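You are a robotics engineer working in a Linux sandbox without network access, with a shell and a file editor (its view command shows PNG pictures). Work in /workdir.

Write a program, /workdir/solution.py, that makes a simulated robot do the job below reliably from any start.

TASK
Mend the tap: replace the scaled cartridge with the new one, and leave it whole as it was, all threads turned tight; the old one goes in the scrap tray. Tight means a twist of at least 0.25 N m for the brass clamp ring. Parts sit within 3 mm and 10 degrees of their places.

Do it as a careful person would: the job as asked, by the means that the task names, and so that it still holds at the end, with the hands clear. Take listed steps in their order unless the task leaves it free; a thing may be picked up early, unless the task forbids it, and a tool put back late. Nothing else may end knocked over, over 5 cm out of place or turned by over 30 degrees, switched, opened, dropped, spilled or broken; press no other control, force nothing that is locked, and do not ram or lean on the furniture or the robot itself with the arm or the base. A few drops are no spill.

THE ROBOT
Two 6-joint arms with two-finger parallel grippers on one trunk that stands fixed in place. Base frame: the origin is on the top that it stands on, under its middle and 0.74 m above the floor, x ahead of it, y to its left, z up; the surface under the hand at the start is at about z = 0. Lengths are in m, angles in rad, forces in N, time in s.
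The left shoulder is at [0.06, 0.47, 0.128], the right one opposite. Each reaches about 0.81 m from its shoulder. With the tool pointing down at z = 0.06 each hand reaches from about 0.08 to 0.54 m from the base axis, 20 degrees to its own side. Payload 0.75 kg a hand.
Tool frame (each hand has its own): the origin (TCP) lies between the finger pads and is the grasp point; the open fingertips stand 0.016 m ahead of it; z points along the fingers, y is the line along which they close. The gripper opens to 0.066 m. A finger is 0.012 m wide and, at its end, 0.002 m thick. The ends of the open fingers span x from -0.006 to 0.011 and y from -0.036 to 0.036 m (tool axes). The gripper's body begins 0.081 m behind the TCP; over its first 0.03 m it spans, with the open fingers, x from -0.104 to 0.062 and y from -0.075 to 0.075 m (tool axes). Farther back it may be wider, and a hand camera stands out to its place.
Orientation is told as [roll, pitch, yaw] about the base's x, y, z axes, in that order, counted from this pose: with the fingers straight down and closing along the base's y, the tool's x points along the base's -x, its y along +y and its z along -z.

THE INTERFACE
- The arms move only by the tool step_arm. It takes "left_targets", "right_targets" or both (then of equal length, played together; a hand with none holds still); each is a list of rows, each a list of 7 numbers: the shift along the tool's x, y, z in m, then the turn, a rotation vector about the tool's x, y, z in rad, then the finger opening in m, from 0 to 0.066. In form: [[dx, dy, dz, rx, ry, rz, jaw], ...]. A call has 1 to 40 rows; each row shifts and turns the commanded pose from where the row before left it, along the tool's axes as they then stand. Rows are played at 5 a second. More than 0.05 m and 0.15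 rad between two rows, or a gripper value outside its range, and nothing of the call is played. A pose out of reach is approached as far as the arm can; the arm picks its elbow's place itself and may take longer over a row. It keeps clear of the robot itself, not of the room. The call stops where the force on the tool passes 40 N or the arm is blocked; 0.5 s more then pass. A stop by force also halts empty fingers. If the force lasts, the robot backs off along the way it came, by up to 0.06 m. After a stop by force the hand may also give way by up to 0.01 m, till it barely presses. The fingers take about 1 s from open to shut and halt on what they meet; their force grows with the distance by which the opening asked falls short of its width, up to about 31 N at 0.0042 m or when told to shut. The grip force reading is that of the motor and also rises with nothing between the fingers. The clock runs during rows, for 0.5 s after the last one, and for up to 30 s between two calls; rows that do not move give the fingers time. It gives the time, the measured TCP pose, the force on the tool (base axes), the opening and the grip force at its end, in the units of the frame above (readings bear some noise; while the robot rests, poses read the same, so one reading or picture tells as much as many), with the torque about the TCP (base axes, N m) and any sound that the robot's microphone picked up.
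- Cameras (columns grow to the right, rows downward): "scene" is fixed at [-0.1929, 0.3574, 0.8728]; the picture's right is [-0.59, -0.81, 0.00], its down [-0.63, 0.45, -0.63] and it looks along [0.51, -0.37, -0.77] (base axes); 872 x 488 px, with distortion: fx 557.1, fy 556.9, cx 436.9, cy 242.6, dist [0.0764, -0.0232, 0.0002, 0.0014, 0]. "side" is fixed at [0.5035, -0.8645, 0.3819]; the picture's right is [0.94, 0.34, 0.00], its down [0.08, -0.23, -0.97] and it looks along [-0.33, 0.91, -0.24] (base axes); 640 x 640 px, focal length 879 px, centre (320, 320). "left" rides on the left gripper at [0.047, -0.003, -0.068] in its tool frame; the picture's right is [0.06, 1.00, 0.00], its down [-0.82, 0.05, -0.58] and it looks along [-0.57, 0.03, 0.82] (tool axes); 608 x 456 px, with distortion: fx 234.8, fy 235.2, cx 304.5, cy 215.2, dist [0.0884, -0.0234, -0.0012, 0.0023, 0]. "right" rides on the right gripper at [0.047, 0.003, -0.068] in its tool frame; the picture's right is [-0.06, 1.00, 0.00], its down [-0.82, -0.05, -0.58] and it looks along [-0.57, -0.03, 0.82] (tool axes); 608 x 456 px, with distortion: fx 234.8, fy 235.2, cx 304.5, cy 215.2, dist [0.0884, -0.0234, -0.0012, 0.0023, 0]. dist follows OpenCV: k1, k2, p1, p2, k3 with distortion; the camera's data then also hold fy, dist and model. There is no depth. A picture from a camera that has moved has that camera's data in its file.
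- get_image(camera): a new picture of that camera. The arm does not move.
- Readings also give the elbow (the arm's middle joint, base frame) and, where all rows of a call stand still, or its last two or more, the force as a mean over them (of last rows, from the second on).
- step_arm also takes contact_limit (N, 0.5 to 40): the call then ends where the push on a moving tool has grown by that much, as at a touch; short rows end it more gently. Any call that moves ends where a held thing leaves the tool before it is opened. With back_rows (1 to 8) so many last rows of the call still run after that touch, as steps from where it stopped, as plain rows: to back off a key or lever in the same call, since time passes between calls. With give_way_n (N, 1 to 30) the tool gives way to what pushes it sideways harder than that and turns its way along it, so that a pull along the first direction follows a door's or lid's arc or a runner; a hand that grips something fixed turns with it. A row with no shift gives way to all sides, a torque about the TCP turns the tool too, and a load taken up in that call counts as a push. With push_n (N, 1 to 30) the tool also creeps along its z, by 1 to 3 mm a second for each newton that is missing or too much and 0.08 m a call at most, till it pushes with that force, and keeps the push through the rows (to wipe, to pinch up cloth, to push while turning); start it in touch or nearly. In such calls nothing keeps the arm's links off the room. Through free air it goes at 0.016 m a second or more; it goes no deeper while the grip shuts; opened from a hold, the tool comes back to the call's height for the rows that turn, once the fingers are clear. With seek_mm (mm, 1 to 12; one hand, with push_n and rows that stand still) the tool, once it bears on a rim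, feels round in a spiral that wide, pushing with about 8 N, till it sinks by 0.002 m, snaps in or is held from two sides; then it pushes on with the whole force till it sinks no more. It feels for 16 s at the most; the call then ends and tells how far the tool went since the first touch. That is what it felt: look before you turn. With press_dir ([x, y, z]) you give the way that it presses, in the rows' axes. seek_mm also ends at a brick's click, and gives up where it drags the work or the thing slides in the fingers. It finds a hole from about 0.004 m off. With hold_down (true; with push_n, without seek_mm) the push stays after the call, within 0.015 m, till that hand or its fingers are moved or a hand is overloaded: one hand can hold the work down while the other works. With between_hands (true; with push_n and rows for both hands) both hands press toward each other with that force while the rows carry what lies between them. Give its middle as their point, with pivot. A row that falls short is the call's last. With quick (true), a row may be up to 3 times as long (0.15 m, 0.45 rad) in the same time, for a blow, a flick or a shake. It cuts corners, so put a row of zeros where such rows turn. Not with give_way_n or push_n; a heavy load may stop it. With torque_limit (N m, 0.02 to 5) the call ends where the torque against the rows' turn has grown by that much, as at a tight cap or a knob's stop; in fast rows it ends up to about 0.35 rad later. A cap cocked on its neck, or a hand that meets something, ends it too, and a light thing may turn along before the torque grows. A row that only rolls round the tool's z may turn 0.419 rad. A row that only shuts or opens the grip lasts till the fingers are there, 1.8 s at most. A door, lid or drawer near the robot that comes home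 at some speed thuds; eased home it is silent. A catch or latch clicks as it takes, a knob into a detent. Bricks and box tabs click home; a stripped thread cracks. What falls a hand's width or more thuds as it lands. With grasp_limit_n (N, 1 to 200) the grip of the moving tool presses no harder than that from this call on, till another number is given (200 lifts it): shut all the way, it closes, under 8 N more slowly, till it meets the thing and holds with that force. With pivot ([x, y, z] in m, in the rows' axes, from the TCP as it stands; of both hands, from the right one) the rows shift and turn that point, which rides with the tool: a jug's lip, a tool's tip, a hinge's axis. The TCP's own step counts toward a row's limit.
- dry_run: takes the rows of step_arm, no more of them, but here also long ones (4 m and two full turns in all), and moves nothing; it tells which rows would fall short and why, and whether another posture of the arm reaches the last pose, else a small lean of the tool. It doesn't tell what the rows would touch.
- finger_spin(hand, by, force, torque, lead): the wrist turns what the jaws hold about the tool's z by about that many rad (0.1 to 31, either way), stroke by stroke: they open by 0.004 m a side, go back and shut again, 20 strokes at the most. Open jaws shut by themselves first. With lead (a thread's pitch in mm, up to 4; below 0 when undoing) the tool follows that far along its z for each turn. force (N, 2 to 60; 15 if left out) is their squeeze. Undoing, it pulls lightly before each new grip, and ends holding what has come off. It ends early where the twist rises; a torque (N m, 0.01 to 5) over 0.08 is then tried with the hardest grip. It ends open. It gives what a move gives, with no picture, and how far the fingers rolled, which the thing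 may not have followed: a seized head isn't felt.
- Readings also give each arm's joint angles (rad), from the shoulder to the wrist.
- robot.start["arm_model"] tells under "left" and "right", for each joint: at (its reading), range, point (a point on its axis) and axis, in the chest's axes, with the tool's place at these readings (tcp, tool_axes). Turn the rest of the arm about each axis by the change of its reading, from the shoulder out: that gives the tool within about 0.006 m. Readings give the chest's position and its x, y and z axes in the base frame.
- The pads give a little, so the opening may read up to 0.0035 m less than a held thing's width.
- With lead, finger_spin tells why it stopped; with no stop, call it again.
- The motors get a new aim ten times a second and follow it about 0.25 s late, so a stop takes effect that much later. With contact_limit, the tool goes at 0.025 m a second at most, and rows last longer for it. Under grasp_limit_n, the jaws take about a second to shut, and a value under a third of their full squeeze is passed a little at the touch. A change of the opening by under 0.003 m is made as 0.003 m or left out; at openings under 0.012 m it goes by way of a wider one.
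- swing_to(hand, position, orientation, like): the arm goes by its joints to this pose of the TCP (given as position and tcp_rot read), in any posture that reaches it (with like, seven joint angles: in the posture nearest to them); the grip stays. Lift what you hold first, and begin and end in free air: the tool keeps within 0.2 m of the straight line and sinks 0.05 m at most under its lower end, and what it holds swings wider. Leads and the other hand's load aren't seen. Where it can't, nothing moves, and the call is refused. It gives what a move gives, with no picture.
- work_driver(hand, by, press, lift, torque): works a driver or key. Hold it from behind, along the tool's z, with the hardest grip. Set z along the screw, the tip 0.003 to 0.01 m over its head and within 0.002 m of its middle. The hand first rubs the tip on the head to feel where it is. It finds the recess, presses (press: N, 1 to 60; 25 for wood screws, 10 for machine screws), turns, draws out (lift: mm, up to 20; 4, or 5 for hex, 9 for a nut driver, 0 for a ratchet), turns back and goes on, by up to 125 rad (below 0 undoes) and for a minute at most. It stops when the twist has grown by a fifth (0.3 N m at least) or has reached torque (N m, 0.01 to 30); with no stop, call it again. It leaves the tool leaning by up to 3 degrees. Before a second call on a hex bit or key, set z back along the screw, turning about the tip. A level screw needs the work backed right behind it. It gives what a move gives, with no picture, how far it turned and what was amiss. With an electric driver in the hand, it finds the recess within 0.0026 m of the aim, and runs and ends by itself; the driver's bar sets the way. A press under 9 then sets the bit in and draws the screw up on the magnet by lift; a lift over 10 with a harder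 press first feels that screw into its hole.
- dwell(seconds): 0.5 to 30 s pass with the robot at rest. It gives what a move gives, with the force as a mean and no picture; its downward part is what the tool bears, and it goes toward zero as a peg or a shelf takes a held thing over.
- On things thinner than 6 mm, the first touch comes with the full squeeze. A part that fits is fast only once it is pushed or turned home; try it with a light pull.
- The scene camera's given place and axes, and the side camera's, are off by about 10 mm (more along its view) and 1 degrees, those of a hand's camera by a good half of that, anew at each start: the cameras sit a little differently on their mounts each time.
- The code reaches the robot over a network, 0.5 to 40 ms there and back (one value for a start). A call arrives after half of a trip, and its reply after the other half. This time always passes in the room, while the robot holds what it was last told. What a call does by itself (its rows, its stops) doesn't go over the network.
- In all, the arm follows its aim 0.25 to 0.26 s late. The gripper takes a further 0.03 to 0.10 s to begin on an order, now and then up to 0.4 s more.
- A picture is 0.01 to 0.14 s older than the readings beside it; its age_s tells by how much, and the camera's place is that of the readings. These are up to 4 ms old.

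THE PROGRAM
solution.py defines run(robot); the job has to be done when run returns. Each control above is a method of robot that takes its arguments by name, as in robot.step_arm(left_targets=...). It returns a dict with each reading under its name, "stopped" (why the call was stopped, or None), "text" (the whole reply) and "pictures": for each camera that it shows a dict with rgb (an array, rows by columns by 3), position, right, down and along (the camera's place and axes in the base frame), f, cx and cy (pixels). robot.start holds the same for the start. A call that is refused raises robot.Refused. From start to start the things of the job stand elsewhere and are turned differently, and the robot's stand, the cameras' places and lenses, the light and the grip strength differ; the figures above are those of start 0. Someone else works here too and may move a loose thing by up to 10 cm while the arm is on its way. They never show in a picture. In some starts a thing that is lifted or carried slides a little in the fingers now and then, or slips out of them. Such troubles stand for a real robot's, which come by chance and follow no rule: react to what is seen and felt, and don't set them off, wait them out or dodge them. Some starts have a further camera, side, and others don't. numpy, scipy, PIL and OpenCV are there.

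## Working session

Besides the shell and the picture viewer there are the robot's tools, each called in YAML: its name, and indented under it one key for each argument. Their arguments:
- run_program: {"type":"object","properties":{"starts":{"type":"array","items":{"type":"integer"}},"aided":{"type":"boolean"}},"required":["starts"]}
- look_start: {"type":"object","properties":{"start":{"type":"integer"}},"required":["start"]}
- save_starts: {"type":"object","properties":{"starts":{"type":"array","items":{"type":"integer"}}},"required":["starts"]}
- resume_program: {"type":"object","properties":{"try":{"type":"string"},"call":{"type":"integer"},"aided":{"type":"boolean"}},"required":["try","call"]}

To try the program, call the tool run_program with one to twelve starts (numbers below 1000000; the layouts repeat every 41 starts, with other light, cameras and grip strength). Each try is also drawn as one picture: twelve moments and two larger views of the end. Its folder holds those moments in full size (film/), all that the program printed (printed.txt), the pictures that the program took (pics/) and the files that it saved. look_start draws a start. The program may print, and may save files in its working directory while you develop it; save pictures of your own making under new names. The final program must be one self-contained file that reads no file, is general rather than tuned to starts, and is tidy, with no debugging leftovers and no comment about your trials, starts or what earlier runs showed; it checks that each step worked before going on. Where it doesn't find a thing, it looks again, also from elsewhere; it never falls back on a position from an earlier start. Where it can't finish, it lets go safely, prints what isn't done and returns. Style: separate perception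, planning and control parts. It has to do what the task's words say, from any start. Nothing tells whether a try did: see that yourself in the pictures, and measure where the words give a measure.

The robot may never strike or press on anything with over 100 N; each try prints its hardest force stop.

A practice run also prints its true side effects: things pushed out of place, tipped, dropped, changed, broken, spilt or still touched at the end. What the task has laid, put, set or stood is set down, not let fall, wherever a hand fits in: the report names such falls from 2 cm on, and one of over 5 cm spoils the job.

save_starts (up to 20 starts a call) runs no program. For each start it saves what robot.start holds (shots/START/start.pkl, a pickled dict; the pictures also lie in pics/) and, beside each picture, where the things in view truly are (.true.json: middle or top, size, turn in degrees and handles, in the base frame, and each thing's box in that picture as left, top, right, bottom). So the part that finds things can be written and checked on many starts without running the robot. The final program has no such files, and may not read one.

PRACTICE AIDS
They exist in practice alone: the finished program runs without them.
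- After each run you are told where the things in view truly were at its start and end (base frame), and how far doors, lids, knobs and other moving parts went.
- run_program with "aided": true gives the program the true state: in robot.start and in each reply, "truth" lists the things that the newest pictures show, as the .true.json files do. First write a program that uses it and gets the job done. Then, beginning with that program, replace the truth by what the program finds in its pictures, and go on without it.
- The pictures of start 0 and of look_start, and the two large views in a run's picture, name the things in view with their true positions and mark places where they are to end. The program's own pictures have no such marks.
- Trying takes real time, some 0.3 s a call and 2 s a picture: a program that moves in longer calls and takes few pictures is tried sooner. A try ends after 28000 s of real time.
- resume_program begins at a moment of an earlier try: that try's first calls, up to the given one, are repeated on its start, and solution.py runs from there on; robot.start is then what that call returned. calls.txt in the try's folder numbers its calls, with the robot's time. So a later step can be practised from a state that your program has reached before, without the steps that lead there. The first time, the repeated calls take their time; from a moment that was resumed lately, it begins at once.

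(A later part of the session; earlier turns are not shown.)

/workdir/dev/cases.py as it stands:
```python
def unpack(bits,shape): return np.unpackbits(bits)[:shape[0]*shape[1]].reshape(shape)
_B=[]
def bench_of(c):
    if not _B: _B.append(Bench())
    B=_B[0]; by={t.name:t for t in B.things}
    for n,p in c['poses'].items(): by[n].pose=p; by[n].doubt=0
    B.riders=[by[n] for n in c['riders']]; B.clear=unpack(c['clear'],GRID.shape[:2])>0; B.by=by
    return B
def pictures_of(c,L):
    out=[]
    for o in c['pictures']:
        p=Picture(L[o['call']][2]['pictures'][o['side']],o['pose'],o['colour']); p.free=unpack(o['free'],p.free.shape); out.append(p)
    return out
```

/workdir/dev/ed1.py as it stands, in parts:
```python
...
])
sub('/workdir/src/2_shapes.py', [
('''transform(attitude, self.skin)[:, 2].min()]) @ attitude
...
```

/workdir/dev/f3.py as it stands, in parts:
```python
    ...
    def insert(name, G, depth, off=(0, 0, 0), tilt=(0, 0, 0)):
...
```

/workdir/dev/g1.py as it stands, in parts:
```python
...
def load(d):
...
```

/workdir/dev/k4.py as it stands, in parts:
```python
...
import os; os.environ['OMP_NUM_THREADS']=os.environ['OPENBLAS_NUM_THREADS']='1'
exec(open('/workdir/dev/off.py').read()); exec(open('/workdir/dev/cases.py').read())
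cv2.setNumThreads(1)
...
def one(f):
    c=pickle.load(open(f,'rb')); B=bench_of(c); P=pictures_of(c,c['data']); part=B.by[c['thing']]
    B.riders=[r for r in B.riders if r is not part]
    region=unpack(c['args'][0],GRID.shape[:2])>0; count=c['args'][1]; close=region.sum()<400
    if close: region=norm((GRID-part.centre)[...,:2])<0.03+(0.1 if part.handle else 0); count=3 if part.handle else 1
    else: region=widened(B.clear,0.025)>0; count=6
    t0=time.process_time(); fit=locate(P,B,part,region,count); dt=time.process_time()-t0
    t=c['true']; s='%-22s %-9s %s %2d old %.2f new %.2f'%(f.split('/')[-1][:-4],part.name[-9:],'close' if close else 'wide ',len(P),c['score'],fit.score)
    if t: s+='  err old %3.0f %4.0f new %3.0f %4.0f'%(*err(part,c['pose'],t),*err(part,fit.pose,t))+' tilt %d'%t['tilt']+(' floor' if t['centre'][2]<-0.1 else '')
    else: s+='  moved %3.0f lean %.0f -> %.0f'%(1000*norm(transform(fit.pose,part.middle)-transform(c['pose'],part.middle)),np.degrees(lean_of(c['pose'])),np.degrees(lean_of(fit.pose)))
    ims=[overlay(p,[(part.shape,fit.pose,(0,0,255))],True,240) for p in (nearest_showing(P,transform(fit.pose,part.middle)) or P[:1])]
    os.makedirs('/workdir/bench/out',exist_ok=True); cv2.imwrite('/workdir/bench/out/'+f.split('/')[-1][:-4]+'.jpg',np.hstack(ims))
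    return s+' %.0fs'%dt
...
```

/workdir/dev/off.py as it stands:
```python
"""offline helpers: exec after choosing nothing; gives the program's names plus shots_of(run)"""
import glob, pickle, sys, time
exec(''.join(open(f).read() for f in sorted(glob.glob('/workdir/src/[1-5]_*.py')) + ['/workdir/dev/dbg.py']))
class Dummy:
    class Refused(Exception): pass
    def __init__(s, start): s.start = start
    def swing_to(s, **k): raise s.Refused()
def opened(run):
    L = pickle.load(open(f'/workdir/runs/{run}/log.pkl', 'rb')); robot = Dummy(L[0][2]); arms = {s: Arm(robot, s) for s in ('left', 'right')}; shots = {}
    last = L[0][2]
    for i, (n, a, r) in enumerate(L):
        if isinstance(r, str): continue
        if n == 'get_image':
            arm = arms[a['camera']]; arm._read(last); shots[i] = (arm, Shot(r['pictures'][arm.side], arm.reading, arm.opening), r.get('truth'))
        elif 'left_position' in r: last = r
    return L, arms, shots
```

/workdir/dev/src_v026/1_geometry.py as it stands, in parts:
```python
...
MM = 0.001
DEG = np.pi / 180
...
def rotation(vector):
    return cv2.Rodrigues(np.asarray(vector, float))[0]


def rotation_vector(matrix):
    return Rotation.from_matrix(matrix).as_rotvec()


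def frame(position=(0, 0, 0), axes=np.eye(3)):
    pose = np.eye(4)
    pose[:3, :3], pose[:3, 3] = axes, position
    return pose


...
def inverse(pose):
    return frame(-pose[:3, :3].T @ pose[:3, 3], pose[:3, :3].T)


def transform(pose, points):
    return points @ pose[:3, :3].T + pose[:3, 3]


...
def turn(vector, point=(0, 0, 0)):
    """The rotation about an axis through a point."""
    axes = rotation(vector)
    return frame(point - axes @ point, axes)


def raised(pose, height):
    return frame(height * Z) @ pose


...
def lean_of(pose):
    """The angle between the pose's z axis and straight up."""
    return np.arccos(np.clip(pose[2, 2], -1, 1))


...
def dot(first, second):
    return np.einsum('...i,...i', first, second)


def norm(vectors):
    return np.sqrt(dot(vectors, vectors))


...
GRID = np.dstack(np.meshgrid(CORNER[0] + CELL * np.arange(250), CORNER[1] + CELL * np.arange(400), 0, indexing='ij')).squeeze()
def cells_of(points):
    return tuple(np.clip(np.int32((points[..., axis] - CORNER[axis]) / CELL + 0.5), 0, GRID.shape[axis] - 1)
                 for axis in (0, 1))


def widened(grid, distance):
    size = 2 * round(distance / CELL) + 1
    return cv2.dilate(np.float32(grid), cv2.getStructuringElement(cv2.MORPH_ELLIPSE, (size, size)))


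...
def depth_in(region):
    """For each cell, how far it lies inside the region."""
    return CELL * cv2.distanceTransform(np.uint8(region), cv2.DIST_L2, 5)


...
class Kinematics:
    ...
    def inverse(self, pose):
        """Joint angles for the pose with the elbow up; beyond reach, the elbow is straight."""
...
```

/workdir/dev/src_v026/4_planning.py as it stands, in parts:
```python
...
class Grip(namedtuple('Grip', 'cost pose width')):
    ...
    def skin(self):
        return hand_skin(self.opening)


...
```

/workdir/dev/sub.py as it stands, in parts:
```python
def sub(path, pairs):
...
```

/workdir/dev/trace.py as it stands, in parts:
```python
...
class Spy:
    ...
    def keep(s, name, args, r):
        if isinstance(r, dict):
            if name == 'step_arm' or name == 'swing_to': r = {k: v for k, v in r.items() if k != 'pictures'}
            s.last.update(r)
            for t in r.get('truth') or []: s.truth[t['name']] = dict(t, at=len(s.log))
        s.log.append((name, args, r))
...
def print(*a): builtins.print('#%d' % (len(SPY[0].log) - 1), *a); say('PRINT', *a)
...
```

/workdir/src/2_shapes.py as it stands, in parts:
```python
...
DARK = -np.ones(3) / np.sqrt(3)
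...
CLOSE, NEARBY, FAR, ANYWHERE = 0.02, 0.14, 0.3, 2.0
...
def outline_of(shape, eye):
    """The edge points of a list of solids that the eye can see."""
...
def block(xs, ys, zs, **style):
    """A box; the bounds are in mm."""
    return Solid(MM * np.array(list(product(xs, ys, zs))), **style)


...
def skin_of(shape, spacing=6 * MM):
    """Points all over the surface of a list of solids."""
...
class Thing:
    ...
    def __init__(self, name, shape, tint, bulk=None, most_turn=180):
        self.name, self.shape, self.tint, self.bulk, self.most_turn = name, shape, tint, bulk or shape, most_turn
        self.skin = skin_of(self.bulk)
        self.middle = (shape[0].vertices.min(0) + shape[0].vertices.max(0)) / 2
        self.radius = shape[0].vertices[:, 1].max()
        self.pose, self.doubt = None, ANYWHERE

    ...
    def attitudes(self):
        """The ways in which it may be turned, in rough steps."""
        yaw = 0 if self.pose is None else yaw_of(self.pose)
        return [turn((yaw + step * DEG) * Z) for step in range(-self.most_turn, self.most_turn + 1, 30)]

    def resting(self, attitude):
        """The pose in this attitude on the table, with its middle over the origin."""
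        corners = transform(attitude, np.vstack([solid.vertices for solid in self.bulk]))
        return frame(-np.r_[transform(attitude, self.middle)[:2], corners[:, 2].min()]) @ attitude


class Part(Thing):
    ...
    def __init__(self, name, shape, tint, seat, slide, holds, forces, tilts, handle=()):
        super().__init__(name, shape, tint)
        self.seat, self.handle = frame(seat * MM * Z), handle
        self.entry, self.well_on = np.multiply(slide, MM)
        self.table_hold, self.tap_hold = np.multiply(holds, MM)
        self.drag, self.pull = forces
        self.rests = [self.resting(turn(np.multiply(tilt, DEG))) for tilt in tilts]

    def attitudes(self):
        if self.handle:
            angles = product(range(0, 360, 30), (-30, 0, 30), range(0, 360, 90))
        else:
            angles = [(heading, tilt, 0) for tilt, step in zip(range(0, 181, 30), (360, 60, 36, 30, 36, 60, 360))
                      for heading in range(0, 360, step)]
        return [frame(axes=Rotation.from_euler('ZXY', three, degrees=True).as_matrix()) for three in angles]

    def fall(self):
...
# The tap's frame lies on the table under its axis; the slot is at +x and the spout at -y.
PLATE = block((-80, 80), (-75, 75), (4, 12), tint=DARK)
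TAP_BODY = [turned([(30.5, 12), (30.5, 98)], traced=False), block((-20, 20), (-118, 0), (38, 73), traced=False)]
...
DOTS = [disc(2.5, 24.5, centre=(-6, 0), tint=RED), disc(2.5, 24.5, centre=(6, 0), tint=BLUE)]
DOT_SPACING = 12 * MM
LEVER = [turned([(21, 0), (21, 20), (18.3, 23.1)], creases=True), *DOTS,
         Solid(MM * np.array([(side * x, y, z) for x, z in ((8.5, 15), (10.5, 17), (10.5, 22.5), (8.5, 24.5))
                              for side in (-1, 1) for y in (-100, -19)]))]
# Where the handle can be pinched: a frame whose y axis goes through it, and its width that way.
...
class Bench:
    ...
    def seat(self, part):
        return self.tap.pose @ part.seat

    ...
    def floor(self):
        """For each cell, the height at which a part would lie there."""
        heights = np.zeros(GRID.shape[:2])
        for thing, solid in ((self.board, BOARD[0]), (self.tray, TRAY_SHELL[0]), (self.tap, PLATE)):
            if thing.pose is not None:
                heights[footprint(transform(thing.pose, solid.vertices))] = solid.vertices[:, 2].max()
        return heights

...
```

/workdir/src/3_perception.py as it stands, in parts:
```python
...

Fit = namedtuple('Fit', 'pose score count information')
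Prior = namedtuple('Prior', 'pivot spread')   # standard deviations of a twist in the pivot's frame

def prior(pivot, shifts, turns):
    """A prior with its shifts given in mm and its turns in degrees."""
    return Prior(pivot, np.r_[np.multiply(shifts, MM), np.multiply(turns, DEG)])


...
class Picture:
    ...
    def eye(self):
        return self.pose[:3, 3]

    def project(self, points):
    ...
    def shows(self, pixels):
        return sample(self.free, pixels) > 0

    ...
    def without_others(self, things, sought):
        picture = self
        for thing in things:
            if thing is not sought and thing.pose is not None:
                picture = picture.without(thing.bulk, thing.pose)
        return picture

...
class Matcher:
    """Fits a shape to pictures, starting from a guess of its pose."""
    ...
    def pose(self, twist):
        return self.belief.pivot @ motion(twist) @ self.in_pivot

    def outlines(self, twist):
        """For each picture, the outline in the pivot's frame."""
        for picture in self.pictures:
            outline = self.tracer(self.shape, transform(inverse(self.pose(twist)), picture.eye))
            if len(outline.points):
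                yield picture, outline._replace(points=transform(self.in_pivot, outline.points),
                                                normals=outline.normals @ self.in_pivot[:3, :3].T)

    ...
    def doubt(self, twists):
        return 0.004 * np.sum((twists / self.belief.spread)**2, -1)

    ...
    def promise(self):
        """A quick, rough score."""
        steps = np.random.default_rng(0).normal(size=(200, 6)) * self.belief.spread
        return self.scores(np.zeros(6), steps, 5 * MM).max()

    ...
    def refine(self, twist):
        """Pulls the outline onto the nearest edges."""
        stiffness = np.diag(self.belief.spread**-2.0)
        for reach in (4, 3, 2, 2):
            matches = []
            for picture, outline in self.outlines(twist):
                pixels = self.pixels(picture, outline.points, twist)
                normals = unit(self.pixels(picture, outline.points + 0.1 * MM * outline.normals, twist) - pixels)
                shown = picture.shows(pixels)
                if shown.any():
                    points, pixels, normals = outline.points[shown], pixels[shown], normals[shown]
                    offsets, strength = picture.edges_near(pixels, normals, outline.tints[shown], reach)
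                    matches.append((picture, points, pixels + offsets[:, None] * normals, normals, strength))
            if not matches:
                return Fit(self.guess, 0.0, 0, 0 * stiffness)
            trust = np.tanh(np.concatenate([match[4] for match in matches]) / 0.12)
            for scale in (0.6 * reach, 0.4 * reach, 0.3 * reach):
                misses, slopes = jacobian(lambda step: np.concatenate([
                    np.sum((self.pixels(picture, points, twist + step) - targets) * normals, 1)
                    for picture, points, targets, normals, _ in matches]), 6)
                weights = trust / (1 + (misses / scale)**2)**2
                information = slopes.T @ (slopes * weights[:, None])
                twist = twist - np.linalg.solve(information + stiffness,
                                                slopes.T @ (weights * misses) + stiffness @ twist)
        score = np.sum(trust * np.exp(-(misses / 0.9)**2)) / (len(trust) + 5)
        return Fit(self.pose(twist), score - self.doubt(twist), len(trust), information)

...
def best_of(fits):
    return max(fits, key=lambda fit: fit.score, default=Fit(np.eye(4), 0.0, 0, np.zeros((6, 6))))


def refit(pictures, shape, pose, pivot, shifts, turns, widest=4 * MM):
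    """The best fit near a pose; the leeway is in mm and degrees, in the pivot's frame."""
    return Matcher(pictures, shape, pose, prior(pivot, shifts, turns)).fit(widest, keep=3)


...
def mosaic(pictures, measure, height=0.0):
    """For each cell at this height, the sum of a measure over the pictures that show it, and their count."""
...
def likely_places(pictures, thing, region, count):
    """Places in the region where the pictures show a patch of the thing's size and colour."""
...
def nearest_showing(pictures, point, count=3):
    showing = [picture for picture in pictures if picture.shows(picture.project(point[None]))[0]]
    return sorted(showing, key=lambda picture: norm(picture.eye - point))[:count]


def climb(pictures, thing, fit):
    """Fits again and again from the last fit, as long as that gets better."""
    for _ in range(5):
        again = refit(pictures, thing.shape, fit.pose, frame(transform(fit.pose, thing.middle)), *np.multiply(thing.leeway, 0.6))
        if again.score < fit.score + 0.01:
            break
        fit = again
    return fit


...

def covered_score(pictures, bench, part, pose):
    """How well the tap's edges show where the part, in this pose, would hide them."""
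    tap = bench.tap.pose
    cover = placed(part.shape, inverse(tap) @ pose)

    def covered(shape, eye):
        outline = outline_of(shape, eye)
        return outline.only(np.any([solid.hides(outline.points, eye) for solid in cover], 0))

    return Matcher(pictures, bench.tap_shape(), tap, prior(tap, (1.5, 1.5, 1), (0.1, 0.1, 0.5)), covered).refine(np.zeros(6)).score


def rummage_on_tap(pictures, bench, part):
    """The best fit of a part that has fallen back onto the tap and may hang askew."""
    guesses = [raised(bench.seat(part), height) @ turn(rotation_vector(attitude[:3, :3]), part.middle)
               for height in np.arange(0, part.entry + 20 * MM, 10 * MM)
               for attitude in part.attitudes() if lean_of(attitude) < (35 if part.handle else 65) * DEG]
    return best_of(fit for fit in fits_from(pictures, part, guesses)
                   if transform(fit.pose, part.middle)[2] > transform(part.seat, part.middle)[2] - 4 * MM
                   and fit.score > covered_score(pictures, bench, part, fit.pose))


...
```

View /workdir/pics/sheet.jpg

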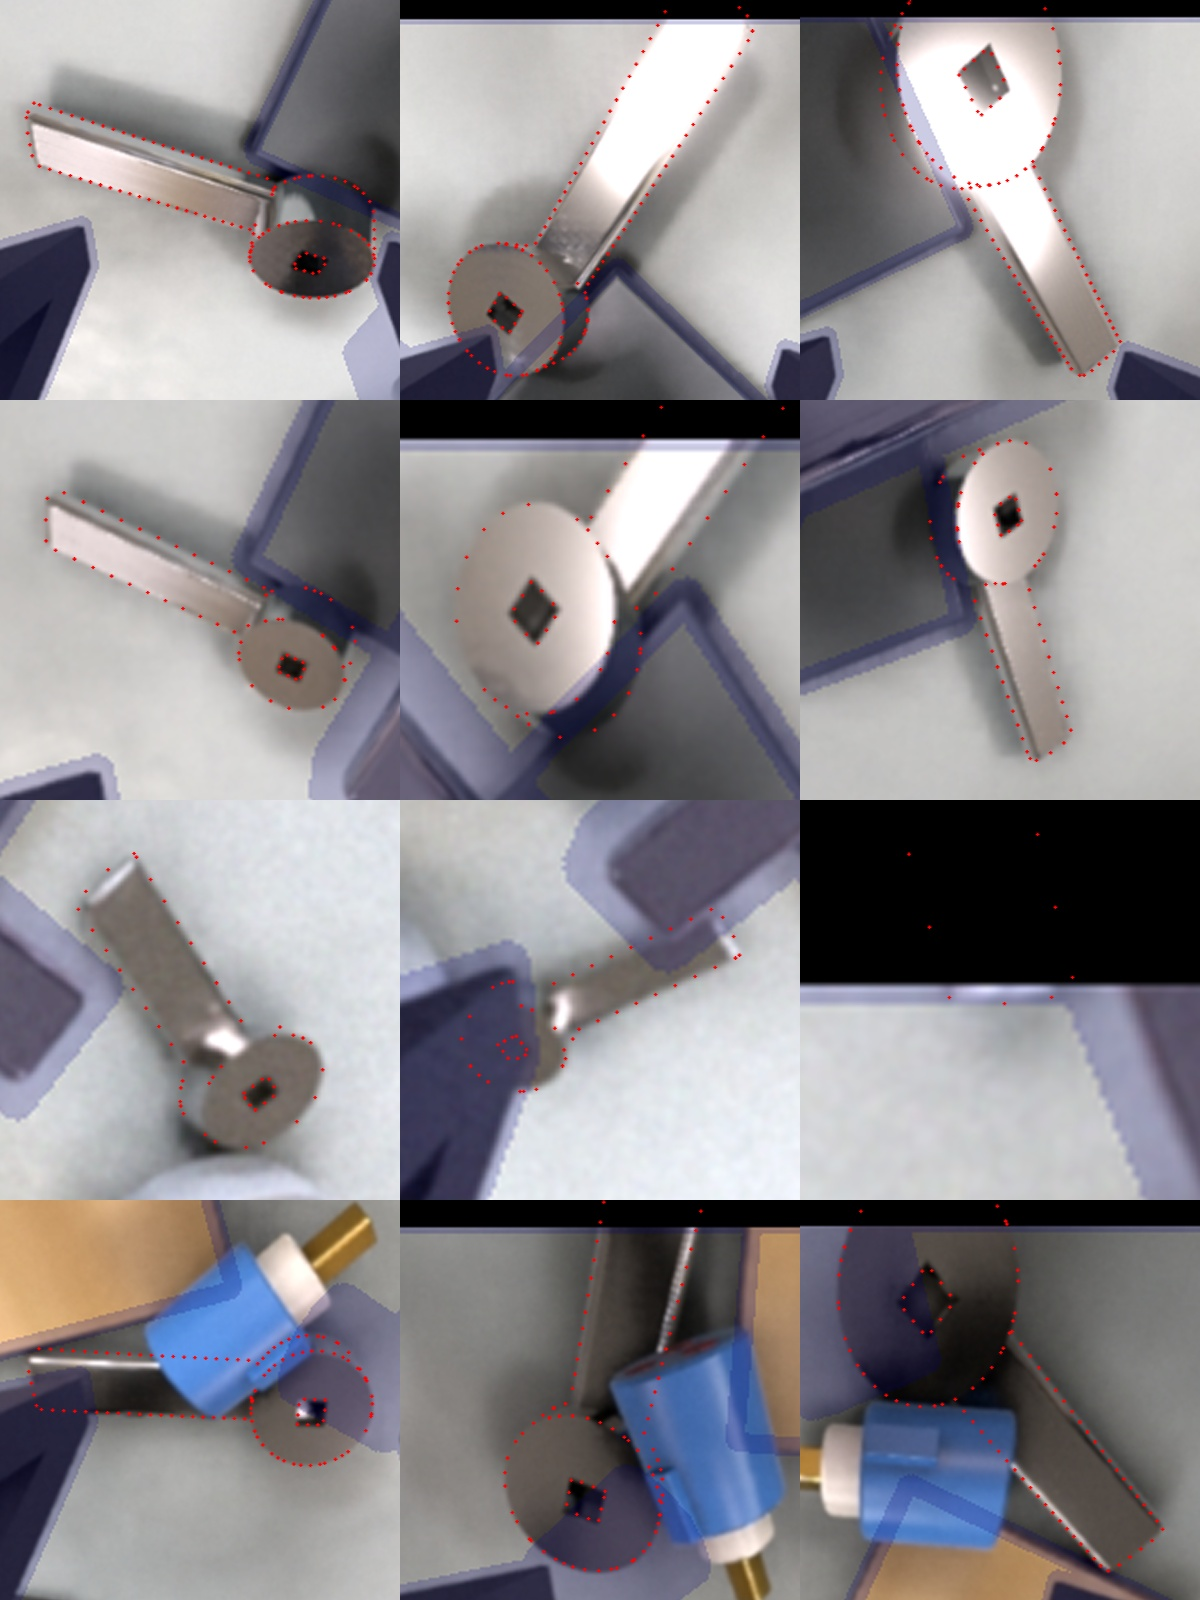

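```bash
cd /workdir; cat > /tmp/e.py <<'EOF'
import sys; sys.path.insert(0,'/workdir/dev')
from sub import sub
sub('/workdir/src/2_shapes.py', [
('''        if self.handle:
            angles = product(range(0, 360, 30), (-30, 0, 30), range(0, 360, 90))
        else:
            angles = [(heading, tilt, 0) for tilt, step in zip(range(0, 181, 30), (360, 60, 36, 30, 36, 60, 360))
                      for heading in range(0, 360, step)]
        return [frame(axes=Rotation.from_euler('ZXY', three, degrees=True).as_matrix()) for three in angles]
''','''        return [turn(rotation(heading * DEG * Z) @ X * tilt * DEG)
                for tilt, step in zip(range(0, 181, 30), (360, 60, 36, 30, 36, 60, 360)) for heading in range(0, 360, step)]
'''),
('''    def resting(self, attitude):
        """The pose in this attitude on the table, with its middle over the origin."""
        corners = transform(attitude, np.vstack([solid.vertices for solid in self.bulk]))
        return frame(-np.r_[transform(attitude, self.middle)[:2], corners[:, 2].min()]) @ attitude
''','''    def resting(self, attitude, shape):
        """The pose at which a shape of the thing lies on the table, with its middle over the origin."""
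        corners = transform(attitude, np.vstack([solid.vertices for solid in shape]))
        return frame(-np.r_[transform(attitude, self.middle)[:2], min(corners[:, 2])]) @ attitude
'''),
("self.rests = [self.resting(turn(np.multiply(tilt, DEG))) for tilt in tilts]", "self.rests = [self.resting(turn(np.multiply(tilt, DEG)), shape) for tilt in tilts]"),
("        self.skin = skin_of(self.bulk)\n", "        self.skin, self.core = skin_of(self.bulk), shape\n"),
("        self.seat, self.handle = frame(seat * MM * Z), handle\n", "        self.seat, self.handle, self.core = frame(seat * MM * Z), handle, shape[:1] if handle else shape\n"),
("creases=True), *DOTS,\n", "creases=True), *DOTS,\n         block((-4.75, 4.75), (-4.75, 4.75), (0, 0.1), tint=DARK),\n"),
("block((-80, 80), (-75, 75), (4, 12), tint=DARK)","block((-80, 80), (-75, 75), (4, 12), tint=DARK)"),
("        return frame(-np.r_[transform(attitude, self.middle)[:2], min(corners[:, 2])]) @ attitude\n","        return frame(-np.r_[transform(attitude, self.middle)[:2], corners[:, 2].min()]) @ attitude\n"),
("self.skin, self.core = skin_of(self.bulk), shape\n","self.skin, self.core = skin_of(self.bulk), shape   # the core is what is looked for first\n"),
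("self.resting(turn(np.multiply(tilt, DEG)), shape)","self.resting(turn(np.multiply(tilt, DEG)), shape)"),
])
sub('/workdir/src/3_perception.py', [
("Fit = namedtuple('Fit', 'pose score count information')\n", "Fit = namedtuple('Fit', 'pose score seen information')   # seen is the share of the outline that shows\n"),
('''            matches = []
            for picture, outline in self.outlines(twist):
                pixels''','''            matches, count = [], 0
            for picture, outline in self.outlines(twist):
                count += len(outline.points)
                pixels'''),
("score - self.doubt(twist), len(trust), information)", "score - self.doubt(twist), len(trust) / count, information)"),
("            if thing is not sought and thing.pose is not None:\n", "            if thing is not sought and thing.doubt <= CLOSE:\n"),
(('def climb(', 'def covered_score('), '''def merit(fit):
    """The fit's score with the unseen share of its outline counted as a poor match."""
    return fit.seen * fit.score + (1 - fit.seen) * 0.15


def climb(pictures, thing, fit):
    """Fits again and again from the last fit, as long as that gets better."""
    for _ in range(5):
        again = refit(pictures, thing.shape, fit.pose, frame(transform(fit.pose, thing.middle)), *np.multiply(thing.leeway, 0.6))
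        if merit(again) < merit(fit) + 0.01:
            break
        fit = again
    return fit


def with_handle(pictures, part, hub):
    """The lever's best fit with its hub like that, either way up."""
    belief = prior(frame(transform(hub, part.middle)), (1.5, 1.5, 1.5), (5, 5, 5))
    poses = [hub @ turn(flip * X, part.middle) @ turn(spin * Z) for flip in (0, np.pi) for spin in np.arange(0, 360, 12) * DEG]
    poses.sort(key=lambda pose: Matcher(pictures, part.shape[-1:], pose, belief).promise())
    return max((Matcher(pictures, part.shape, pose, belief).fit(keep=2) for pose in poses[-4:]), key=merit)


def fits_from(pictures, thing, guesses):
    """The few best fits that grow out of many rough guesses; their scores are merits."""
    matchers = []
    for guess in guesses:
        centre = transform(guess, thing.middle)
        showing = nearest_showing(pictures, centre)
        if len(showing) > 1:
            matchers.append(Matcher(showing, thing.core, guess, prior(frame(centre), *thing.leeway)))
    rough = [(matcher.pictures, matcher.fit(keep=2)) for matcher in sorted(matchers, key=Matcher.promise)[-16:]]
    rough.sort(key=lambda pair: -merit(pair[1]))
    fits = []
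    while rough and len(fits) < 4:
        showing, fit = rough[0]
        rough = [pair for pair in rough if np.abs(transform(pair[1].pose - fit.pose, thing.middle + [[0, 0, 0], 0.01 * Z])).max() > 3 * MM]
        fit = climb(showing, thing, fit if thing.core is thing.shape else with_handle(showing, thing, fit.pose))
        fits.append(fit._replace(score=merit(fit)))
    return fits


def rummage(pictures, thing, region, floor=np.zeros(GRID.shape[:2]), count=4):
    """The best fit of a thing that rests in any way anywhere in the region."""
    def grounded(fit):
        points = transform(fit.pose, thing.skin)
        gap = np.min(points[:, 2] - floor[cells_of(points)]), points[:, 2].min()
        return fit._replace(score=fit.score - 10 * max(gap[0] - 4 * MM, -gap[1] - 4 * MM, 0))

    rests = [thing.resting(attitude, thing.bulk if thing.core is thing.shape else thing.core) for attitude in thing.attitudes()]
    return best_of(map(grounded, fits_from(pictures, thing, [
        frame(place + floor[cells_of(place)] * Z) @ rest for place in likely_places(pictures, thing, region, count) for rest in rests])))


'''),
("raised(bench.seat(part), height) @ turn(rotation_vector(attitude[:3, :3]), part.middle)", "raised(bench.seat(part), height) @ frame(part.middle) @ attitude @ frame(-part.middle)"),
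("lean_of(attitude) < (35 if part.handle else 65) * DEG", "lean_of(attitude) < 65 * DEG"),
])
EOF
python /tmp/e.py; sed -i 's/t0=time.process_time(); fit=locate/part.doubt=NEARBY\n    if "026_start5" in f: B.new.doubt=NEARBY\n    t0=time.process_time(); fit=locate/' dev/k4.py; sed -i 's/by\[n\].pose=p; by\[n\].doubt=0/by[n].pose=p; by[n].doubt=0 if p is not None else ANYWHERE/' dev/cases.py
time python dev/k4.py 024_start0 026_start5 026_start9 026_start2
```

```text
024_start0_0102        lever     wide   3 old 0.28 new 0.29  err old  10  -62 new  29  -58 tilt 157 16s
024_start0_0114        lever     close  3 old 0.23 new 0.14  err old   9  -65 new  10  -49 tilt 157 13s
024_start0_0121        lever     wide   3 old 0.27 new 0.31  err old  45  -71 new 347  -28 tilt 157 14s
024_start0_0132        lever     close  3 old 0.28 new 0.56  err old   8   17 new   4   -0 tilt 157 10s
024_start0_0281        cartridge close  3 old 0.62 new 0.53  err old   4    0 new   3    0 tilt 0 9s
024_start0_0536        lamp ring wide   3 old 0.31 new 0.40  err old  94   94 new 105  114 tilt 0 3s
026_start5_0104        lever     wide   3 old 0.31 new 0.30  err old  28  -88 new 283  -47 tilt 180 8s
026_start5_0116        lever     close  3 old 0.21 new 0.41  err old  64  -92 new   4   -2 tilt 180 12s
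026_start5_0124        lever     wide   3 old 0.34 new 0.00  err old  30  -97 new 337 -180 tilt 180 4s
026_start5_0135        lever     close  3 old 0.19 new 0.47  err old  19  -87 new   4   -1 tilt 180 13s
026_start5_0144        lever     wide   3 old 0.33 new 0.00  err old 305 -174 new 337 -180 tilt 180 3s
026_start5_0153        lever     close  3 old 0.00 new 0.00  err old 337 -180 new 337 -180 tilt 180 14s
026_start9_0107        lever     wide   3 old 0.32 new 0.25  err old  68   -6 new 379  -13 tilt 180 12s
026_start9_0119        lever     close  3 old 0.25 new 0.00  err old  66   -7 new 115 -180 tilt 180 10s
026_start9_0128        lever     wide   3 old 0.30 new 0.25  err old  70   -2 new   7  -16 tilt 180 15s
026_start9_0139        lever     close  3 old 0.24 new 0.00  err old  69   -7 new 115 -180 tilt 180 7s
026_start9_0147        lever     wide   3 old 0.55 new 0.30  err old   5   -1 new   7  -18 tilt 180 12s
026_start2_0143        dome      wide   3 old 0.48 new 0.44  err old   4    1 new   4    1 tilt 0 11s
026_start2_0154        dome      close  3 old 0.51 new 0.50  err old   4    2 new   4    1 tilt 0 10s
026_start2_0186        dome      wide   3 old 0.18 new 0.30  err old 895   98 new 874  110 tilt 0 floor 5s
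026_start2_0193        dome      wide   3 old 0.16 new 0.30  err old 887   89 new 1020   52 tilt 0 floor 5s
026_start2_0201        dome      wide   3 old 0.19 new 0.29  err old 758   89 new 882  115 tilt 0 floor 2s
026_start2_0230        dome      wide  12 old 0.31 new 0.38  err old 1276   79 new 1277   79 tilt 0 floor 9s
026_start2_0239        dome      close  3 old 0.19 new 0.21  err old 1263   90 new 1258   77 tilt 0 floor 7s
026_start2_0248        dome      wide   3 old 0.15 new 0.34  err old 882  178 new 1018  130 tilt 0 floor 5s
real	1m59.163s
user	3m38.993s
sys	0m11.883s
```

```bash
cd /workdir; cat > dev/k7.py <<'EOF'
"""stage by stage recall for the cases given"""
import os; os.environ['OMP_NUM_THREADS']=os.environ['OPENBLAS_NUM_THREADS']='1'
exec(open('/workdir/dev/off.py').read()); exec(open('/workdir/dev/cases.py').read()); cv2.setNumThreads(1)
from multiprocessing import Pool
def truepose(part,P,t):
    box=(part.skin.min(0)+part.skin.max(0))/2; fits=[]
    for h in range(0,360,30):
        R=rotation(np.radians(h)*Z)@rotation(np.radians(t['tilt'])*X)@rotation(-np.radians(h)*Z)
        for y in (t['yaw'],t['yaw']+180):
          for s in (1,-1):
            A=R@rotation(s*np.radians(y)*Z); g=frame(np.array(t['centre'])-A@box,A)
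            m=Matcher(P,part.shape,g,prior(frame(t['centre']),(4,4,4),(8,8,8))); fits.append((m.promise(),m))
    return best_of(climb(P,part,m.fit(keep=2)) for _,m in sorted(fits,key=lambda p:-p[0])[:6])
def one(f):
    c=pickle.load(open(f,'rb')); B=bench_of(c); P=pictures_of(c,c['data']); part=B.by[c['thing']]; part.doubt=NEARBY
    if "026_start5" in f: B.new.doubt=NEARBY
    P=[p.without_others(B.things,part) for p in P]
    if 'fit_true' not in c: c['fit_true']=tuple(truepose(part,P,c['true'])); pickle.dump(c,open(f,'wb'))
    T=Fit(*c['fit_true']); hub=transform(T.pose,part.middle)
    region=widened(B.clear,0.025)>0
    places=likely_places(P,part,region,30); d=norm((places-hub)[:,:2])*1000; k=np.argmin(np.where(d<15,np.arange(len(d)),99+d))
    show=nearest_showing(P,hub); s='%s true %.2f seen %.2f views %d | place rank %d err %.0f'%(f[-19:-4],T.score,T.seen,len(show),k,d[k])
    if len(show)>1:
        core=refit(show,part.core,T.pose,frame(hub),(2,2,2),(3,3,3)); s+=' | core %.2f/%.2f'%(core.score,merit(core))
        floor=B.floor(); rests=[part.resting(a,part.core) for a in part.attitudes()]; M=[]
        for i,place in enumerate(places[:6]):
            for r in rests:
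                g=frame(place+floor[cells_of(place)]*Z)@r; cc=transform(g,part.middle); sh=nearest_showing(P,cc)
                if len(sh)>1:
                    m=Matcher(sh,part.core,g,prior(frame(cc),*part.leeway)); M.append((m.promise(),i==k and abs(g[:3,2]@T.pose[:3,2])>0.9,m,i))
        M.sort(key=lambda x:-x[0]); good=[j for j,x in enumerate(M) if x[1]]
        s+=' | promise top %.2f (place %d) good ranks %s'%(M[0][0],M[0][3],good[:3])
        for j in good[:2]:
            ft=M[j][2].fit(keep=2); s+=' p%.2f->%.2f err %.0f/%.0f'%(M[j][0],merit(ft),1000*norm(transform(ft.pose,part.middle)-hub),np.degrees(np.arccos(abs(ft.pose[:3,2]@T.pose[:3,2]))))
    return s
fs=[f for p in sys.argv[1:] for f in sorted(glob.glob('/workdir/bench/'+p+'*.pkl'))]
with Pool(2) as pool:
    for s in pool.imap(one,fs): print(s,flush=True)
EOF
time python dev/k7.py 024_start0_01 026_start5 026_start9
```

```text
024_start0_0102 true 0.67 seen 0.81 views 3 | place rank 11 err 26 | core 0.59/0.48 | promise top 0.55 (place 0) good ranks []
024_start0_0114 true 0.66 seen 0.75 views 2 | place rank 2 err 18 | core 0.59/0.43 | promise top 0.52 (place 2) good ranks [1, 2, 8] p0.51->0.35 err 0/1 p0.51->0.23 err 3/12
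024_start0_0121 true 0.64 seen 0.82 views 3 | place rank 24 err 15 | core 0.64/0.53 | promise top 0.55 (place 1) good ranks []
024_start0_0132 true 0.58 seen 0.85 views 3 | place rank 3 err 19 | core 0.60/0.50 | promise top 0.55 (place 3) good ranks [6, 11, 13] p0.53->0.24 err 4/16 p0.52->0.55 err 0/0
026_start5_0104 true 0.45 seen 0.68 views 2 | place rank 2 err 23 | core 0.36/0.36 | promise top 0.64 (place 0) good ranks [38, 40, 46] p0.52->0.19 err 16/6 p0.52->0.20 err 15/23
026_start5_0116 true 0.46 seen 0.83 views 3 | place rank 1 err 12 | core 0.46/0.43 | promise top 0.61 (place 1) good ranks [12, 17] p0.56->0.28 err 4/2 p0.56->0.43 err 1/2
026_start5_0124 true 0.53 seen 0.65 views 2 | place rank 11 err 23 | core 0.43/0.43 | promise top 0.63 (place 0) good ranks []
026_start5_0135 true 0.51 seen 0.88 views 3 | place rank 1 err 11 | core 0.54/0.50 | promise top 0.62 (place 1) good ranks [2, 8] p0.61->0.48 err 0/1 p0.60->0.24 err 5/18
026_start5_0144 true 0.48 seen 0.73 views 3 | place rank 14 err 21 | core 0.35/0.32 | promise top 0.61 (place 1) good ranks []
026_start5_0153 true 0.50 seen 0.53 views 2 | place rank 1 err 11 | core 0.46/0.45 | promise top 0.60 (place 1) good ranks [22, 26] p0.54->0.38 err 3/2 p0.53->0.47 err 3/0
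026_start9_0107 true 0.67 seen 0.38 views 1 | place rank 1 err 11
026_start9_0119 true 0.46 seen 0.35 views 0 | place rank 0 err 49
026_start9_0128 true 0.63 seen 0.51 views 2 | place rank 2 err 24 | core 0.57/0.51 | promise top 0.61 (place 2) good ranks [26, 33] p0.54->0.44 err 8/4 p0.52->0.37 err 8/10
026_start9_0139 true 0.54 seen 0.61 views 1 | place rank 0 err 22
026_start9_0147 true 0.63 seen 0.47 views 1 | place rank 1 err 24
real	0m43.682s
user	1m18.889s
sys	0m4.797s
```

```bash
cd /workdir; cat > dev/k8.py <<'EOF'
"""prototype: dense oriented-edge scan"""
import os; os.environ['OMP_NUM_THREADS']=os.environ['OPENBLAS_NUM_THREADS']='1'
exec(open('/workdir/dev/off.py').read()); exec(open('/workdir/dev/cases.py').read()); cv2.setNumThreads(1)
from multiprocessing import Pool
PAR=dict(mag=0.035,sub=0.6,tol=2.2*MM,step=20,neutral=0.12)
for a in sys.argv[1:]:
    if '=' in a: PAR[a.split('=')[0]]=float(a.split('=')[1])
def edge_maps(picture, reach):
    dx,dy=(cv2.Sobel(picture.colours,-1,*o,scale=1/8) for o in ((1,0),(0,1)))
    tensor=dot(dx,dx)-dot(dy,dy)+2j*dot(dx,dy)
    strength=np.tanh(np.sqrt(np.abs(tensor))/PAR['mag'])*picture.free
    k=cv2.getStructuringElement(cv2.MORPH_ELLIPSE,(2*reach+1,)*2)
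    maps=np.array([cv2.dilate(np.float32(strength*np.cos(np.angle(tensor)/2-a)**12),k) for a in np.arange(12)*np.pi/12])
    maps=maps-PAR['sub']*maps.mean(0)
    return np.where(picture.free,maps,np.float32(PAR['neutral']))
def sphere(step,top=180):
    return [turn(rotation(h*Z)@X*t*DEG) for t in np.arange(0,top+1,step) for h in np.linspace(0,2*np.pi,max(1,round(360/step*np.sin(t*DEG))),endpoint=False)]
def scan(P,part,region,floor):
    rests=[part.resting(a,part.core) for a in sphere(22.5 if PAR['step']>20 else 18,90 if part.handle else 180)]
    cells=GRID[region]+floor[region][:,None]*Z
    tiles=np.unique(np.round(cells[:,:2]/0.06),axis=0,return_inverse=True)[1].ravel(); out=[]; cache={}
    for t in range(tiles.max()+1):
        places=cells[tiles==t]; mid=places.mean(0)
        show=sorted(P,key=lambda p:(-np.mean(p.shows(p.project(places+0.015*Z)))+norm(p.eye-mid)))[:4]
        if sum(np.mean(p.shows(p.project(places+0.015*Z))) for p in show)<0.5: continue
        sc=np.zeros((len(rests),len(places)),np.float32)
        for p in show:
            reach=int(np.clip(round(PAR['tol']*p.focal[0]/norm(p.eye-mid)),1,5))
            if (id(p),reach) not in cache: cache[id(p),reach]=edge_maps(p,reach)
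            maps=cache[id(p),reach]
            for i,r in enumerate(rests):
                pose=frame(mid)@r; o=outline_of(part.core,transform(inverse(pose),p.eye)); pts=transform(pose,o.points); 
                every=slice(None,None,max(1,len(pts)//32)); pts=pts[every]; nr=o.normals[every]@pose[:3,:3].T
                u=p.project(pts); n=p.project(pts+1e-4*nr)-u; k=np.int32(np.round(np.arctan2(n[:,1],n[:,0])*12/np.pi))%12
                J=np.stack([(p.project(pts+1e-4*ax)-u)/1e-4 for ax in np.eye(3)],-1)
                c0=transform(pose,part.middle); 
                cu=p.project(c0+places-mid); Jc=np.stack([(p.project(c0+1e-4*ax)-p.project(c0))/1e-4 for ax in np.eye(3)],-1)
                px=u+((places-mid)@(J-Jc).reshape(-1,3).T).reshape(len(places),-1,2)+(cu-p.project(c0))[:,None]
                px=np.int32(px+0.5); sc[i]+=maps[k,px[...,1].clip(0,455),px[...,0].clip(0,607)].mean(1)/len(show)
        out+=[(sc[:,j].max(),frame(places[j])@rests[sc[:,j].argmax()]) for j in range(len(places))]
    out.sort(key=lambda x:-x[0]); keep=[]
    for s,g in out:
        if all(norm((g-h)[:3]@np.r_[part.middle,1])>9*MM for _,h in keep): keep.append((s,g))
        if len(keep)==30: break
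    return keep
def one(f):
    c=pickle.load(open(f,'rb')); B=bench_of(c); P=pictures_of(c,c['data']); part=B.by[c['thing']]; part.doubt=NEARBY
    if "026_start5" in f: B.new.doubt=NEARBY
    P=[p.without_others(B.things,part) for p in P]
    T=Fit(*c['fit_true']).pose if 'fit_true' in c else c['pose']; hub=transform(T,part.middle)
    region=(widened(B.clear,0.025)>0)&(norm((GRID-hub)[...,:2])<0.25)
    votes,count=mosaic(P,like_table,0.01); region&=(count>0)&(depth_in(votes<0.6*count)>0)|(widened((count>0)&(votes<0.6*count),0.012)>0)&region
    t0=time.process_time(); keep=scan(P,part,region,B.floor()); dt=time.process_time()-t0
    d=[norm(transform(g,part.middle)-hub)*1000 for _,g in keep]; k=next((i for i,x in enumerate(d) if x<9),None)
    return '%s %-9s cells %5d top %.2f %.2f %.2f | '%(f[-19:-4],part.name[-9:],region.sum(),*[s for s,_ in keep[:3]])+('miss' if k is None else 'rank %d %.2f err %.0f/%.0f'%(k,keep[k][0],d[k],np.degrees(np.arccos(abs(keep[k][1][:3,2]@T[:3,2])))))+' %.0fs'%dt
fs=[f for p in sys.argv[1:] for f in sorted(glob.glob('/workdir/bench/'+p+'*.pkl'))]
with Pool(2) as pool:
    for s in pool.imap(one,fs): print(s,flush=True)
EOF
time python dev/k8.py 024_start0_01 026_start5 026_start9 026_start1_01 026_start1_033 026_start1_034 025_start0_02
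```

```text
024_start0_0102 lever     cells  3556 top 0.41 0.39 0.38 | rank 0 0.41 err 4/7 9s
024_start0_0114 lever     cells  1967 top 0.43 0.41 0.38 | rank 3 0.37 err 4/16 5s
024_start0_0121 lever     cells  3812 top 0.44 0.41 0.40 | rank 0 0.44 err 5/17 9s
024_start0_0132 lever     cells  1762 top 0.39 0.38 0.34 | rank 0 0.39 err 3/55 5s
026_start5_0104 lever     cells  4102 top 0.39 0.39 0.38 | rank 1 0.39 err 3/12 8s
026_start5_0116 lever     cells  3196 top 0.45 0.44 0.43 | rank 2 0.43 err 6/17 7s
026_start5_0124 lever     cells  4121 top 0.42 0.41 0.33 | rank 1 0.41 err 1/11 8s
026_start5_0135 lever     cells  2629 top 0.46 0.44 0.41 | rank 0 0.46 err 5/18 6s
026_start5_0144 lever     cells  4013 top 0.43 0.43 0.41 | rank 1 0.43 err 3/17 7s
026_start5_0153 lever     cells  3610 top 0.35 0.31 0.29 | rank 0 0.35 err 4/2 7s
026_start9_0107 lever     cells  2768 top 0.35 0.33 0.32 | rank 28 0.26 err 7/2 6s
026_start9_0119 lever     cells  2353 top 0.40 0.36 0.32 | miss 6s
026_start9_0128 lever     cells  3435 top 0.36 0.35 0.35 | miss 7s
026_start9_0139 lever     cells  2068 top 0.40 0.36 0.36 | miss 5s
026_start9_0147 lever     cells  3755 top 0.37 0.36 0.36 | rank 12 0.33 err 2/2 7s
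026_start1_0111 lever     cells  4358 top 0.52 0.50 0.49 | rank 0 0.52 err 6/16 9s
026_start1_0123 lever     cells  2649 top 0.52 0.40 0.40 | rank 0 0.52 err 1/4 5s
026_start1_0161 dome      cells  4246 top 0.49 0.45 0.41 | rank 0 0.49 err 8/15 26s
026_start1_0169 dome      cells  3640 top 0.61 0.53 0.43 | rank 0 0.61 err 3/2 23s
026_start1_0333 cartridge cells  3663 top 0.38 0.34 0.32 | rank 0 0.38 err 4/8 17s
026_start1_0342 cartridge cells  2835 top 0.42 0.42 0.36 | rank 0 0.42 err 7/19 12s
025_start0_0227 cartridge cells  4282 top 0.45 0.44 0.44 | rank 0 0.45 err 2/0 18s
025_start0_0238 cartridge cells  2984 top 0.52 0.39 0.38 | rank 0 0.52 err 1/0 12s
025_start0_0267 cartridge cells  3084 top 0.54 0.45 0.39 | rank 0 0.54 err 1/0 13s
real	2m4.017s
user	3m53.920s
sys	0m1.176s
```

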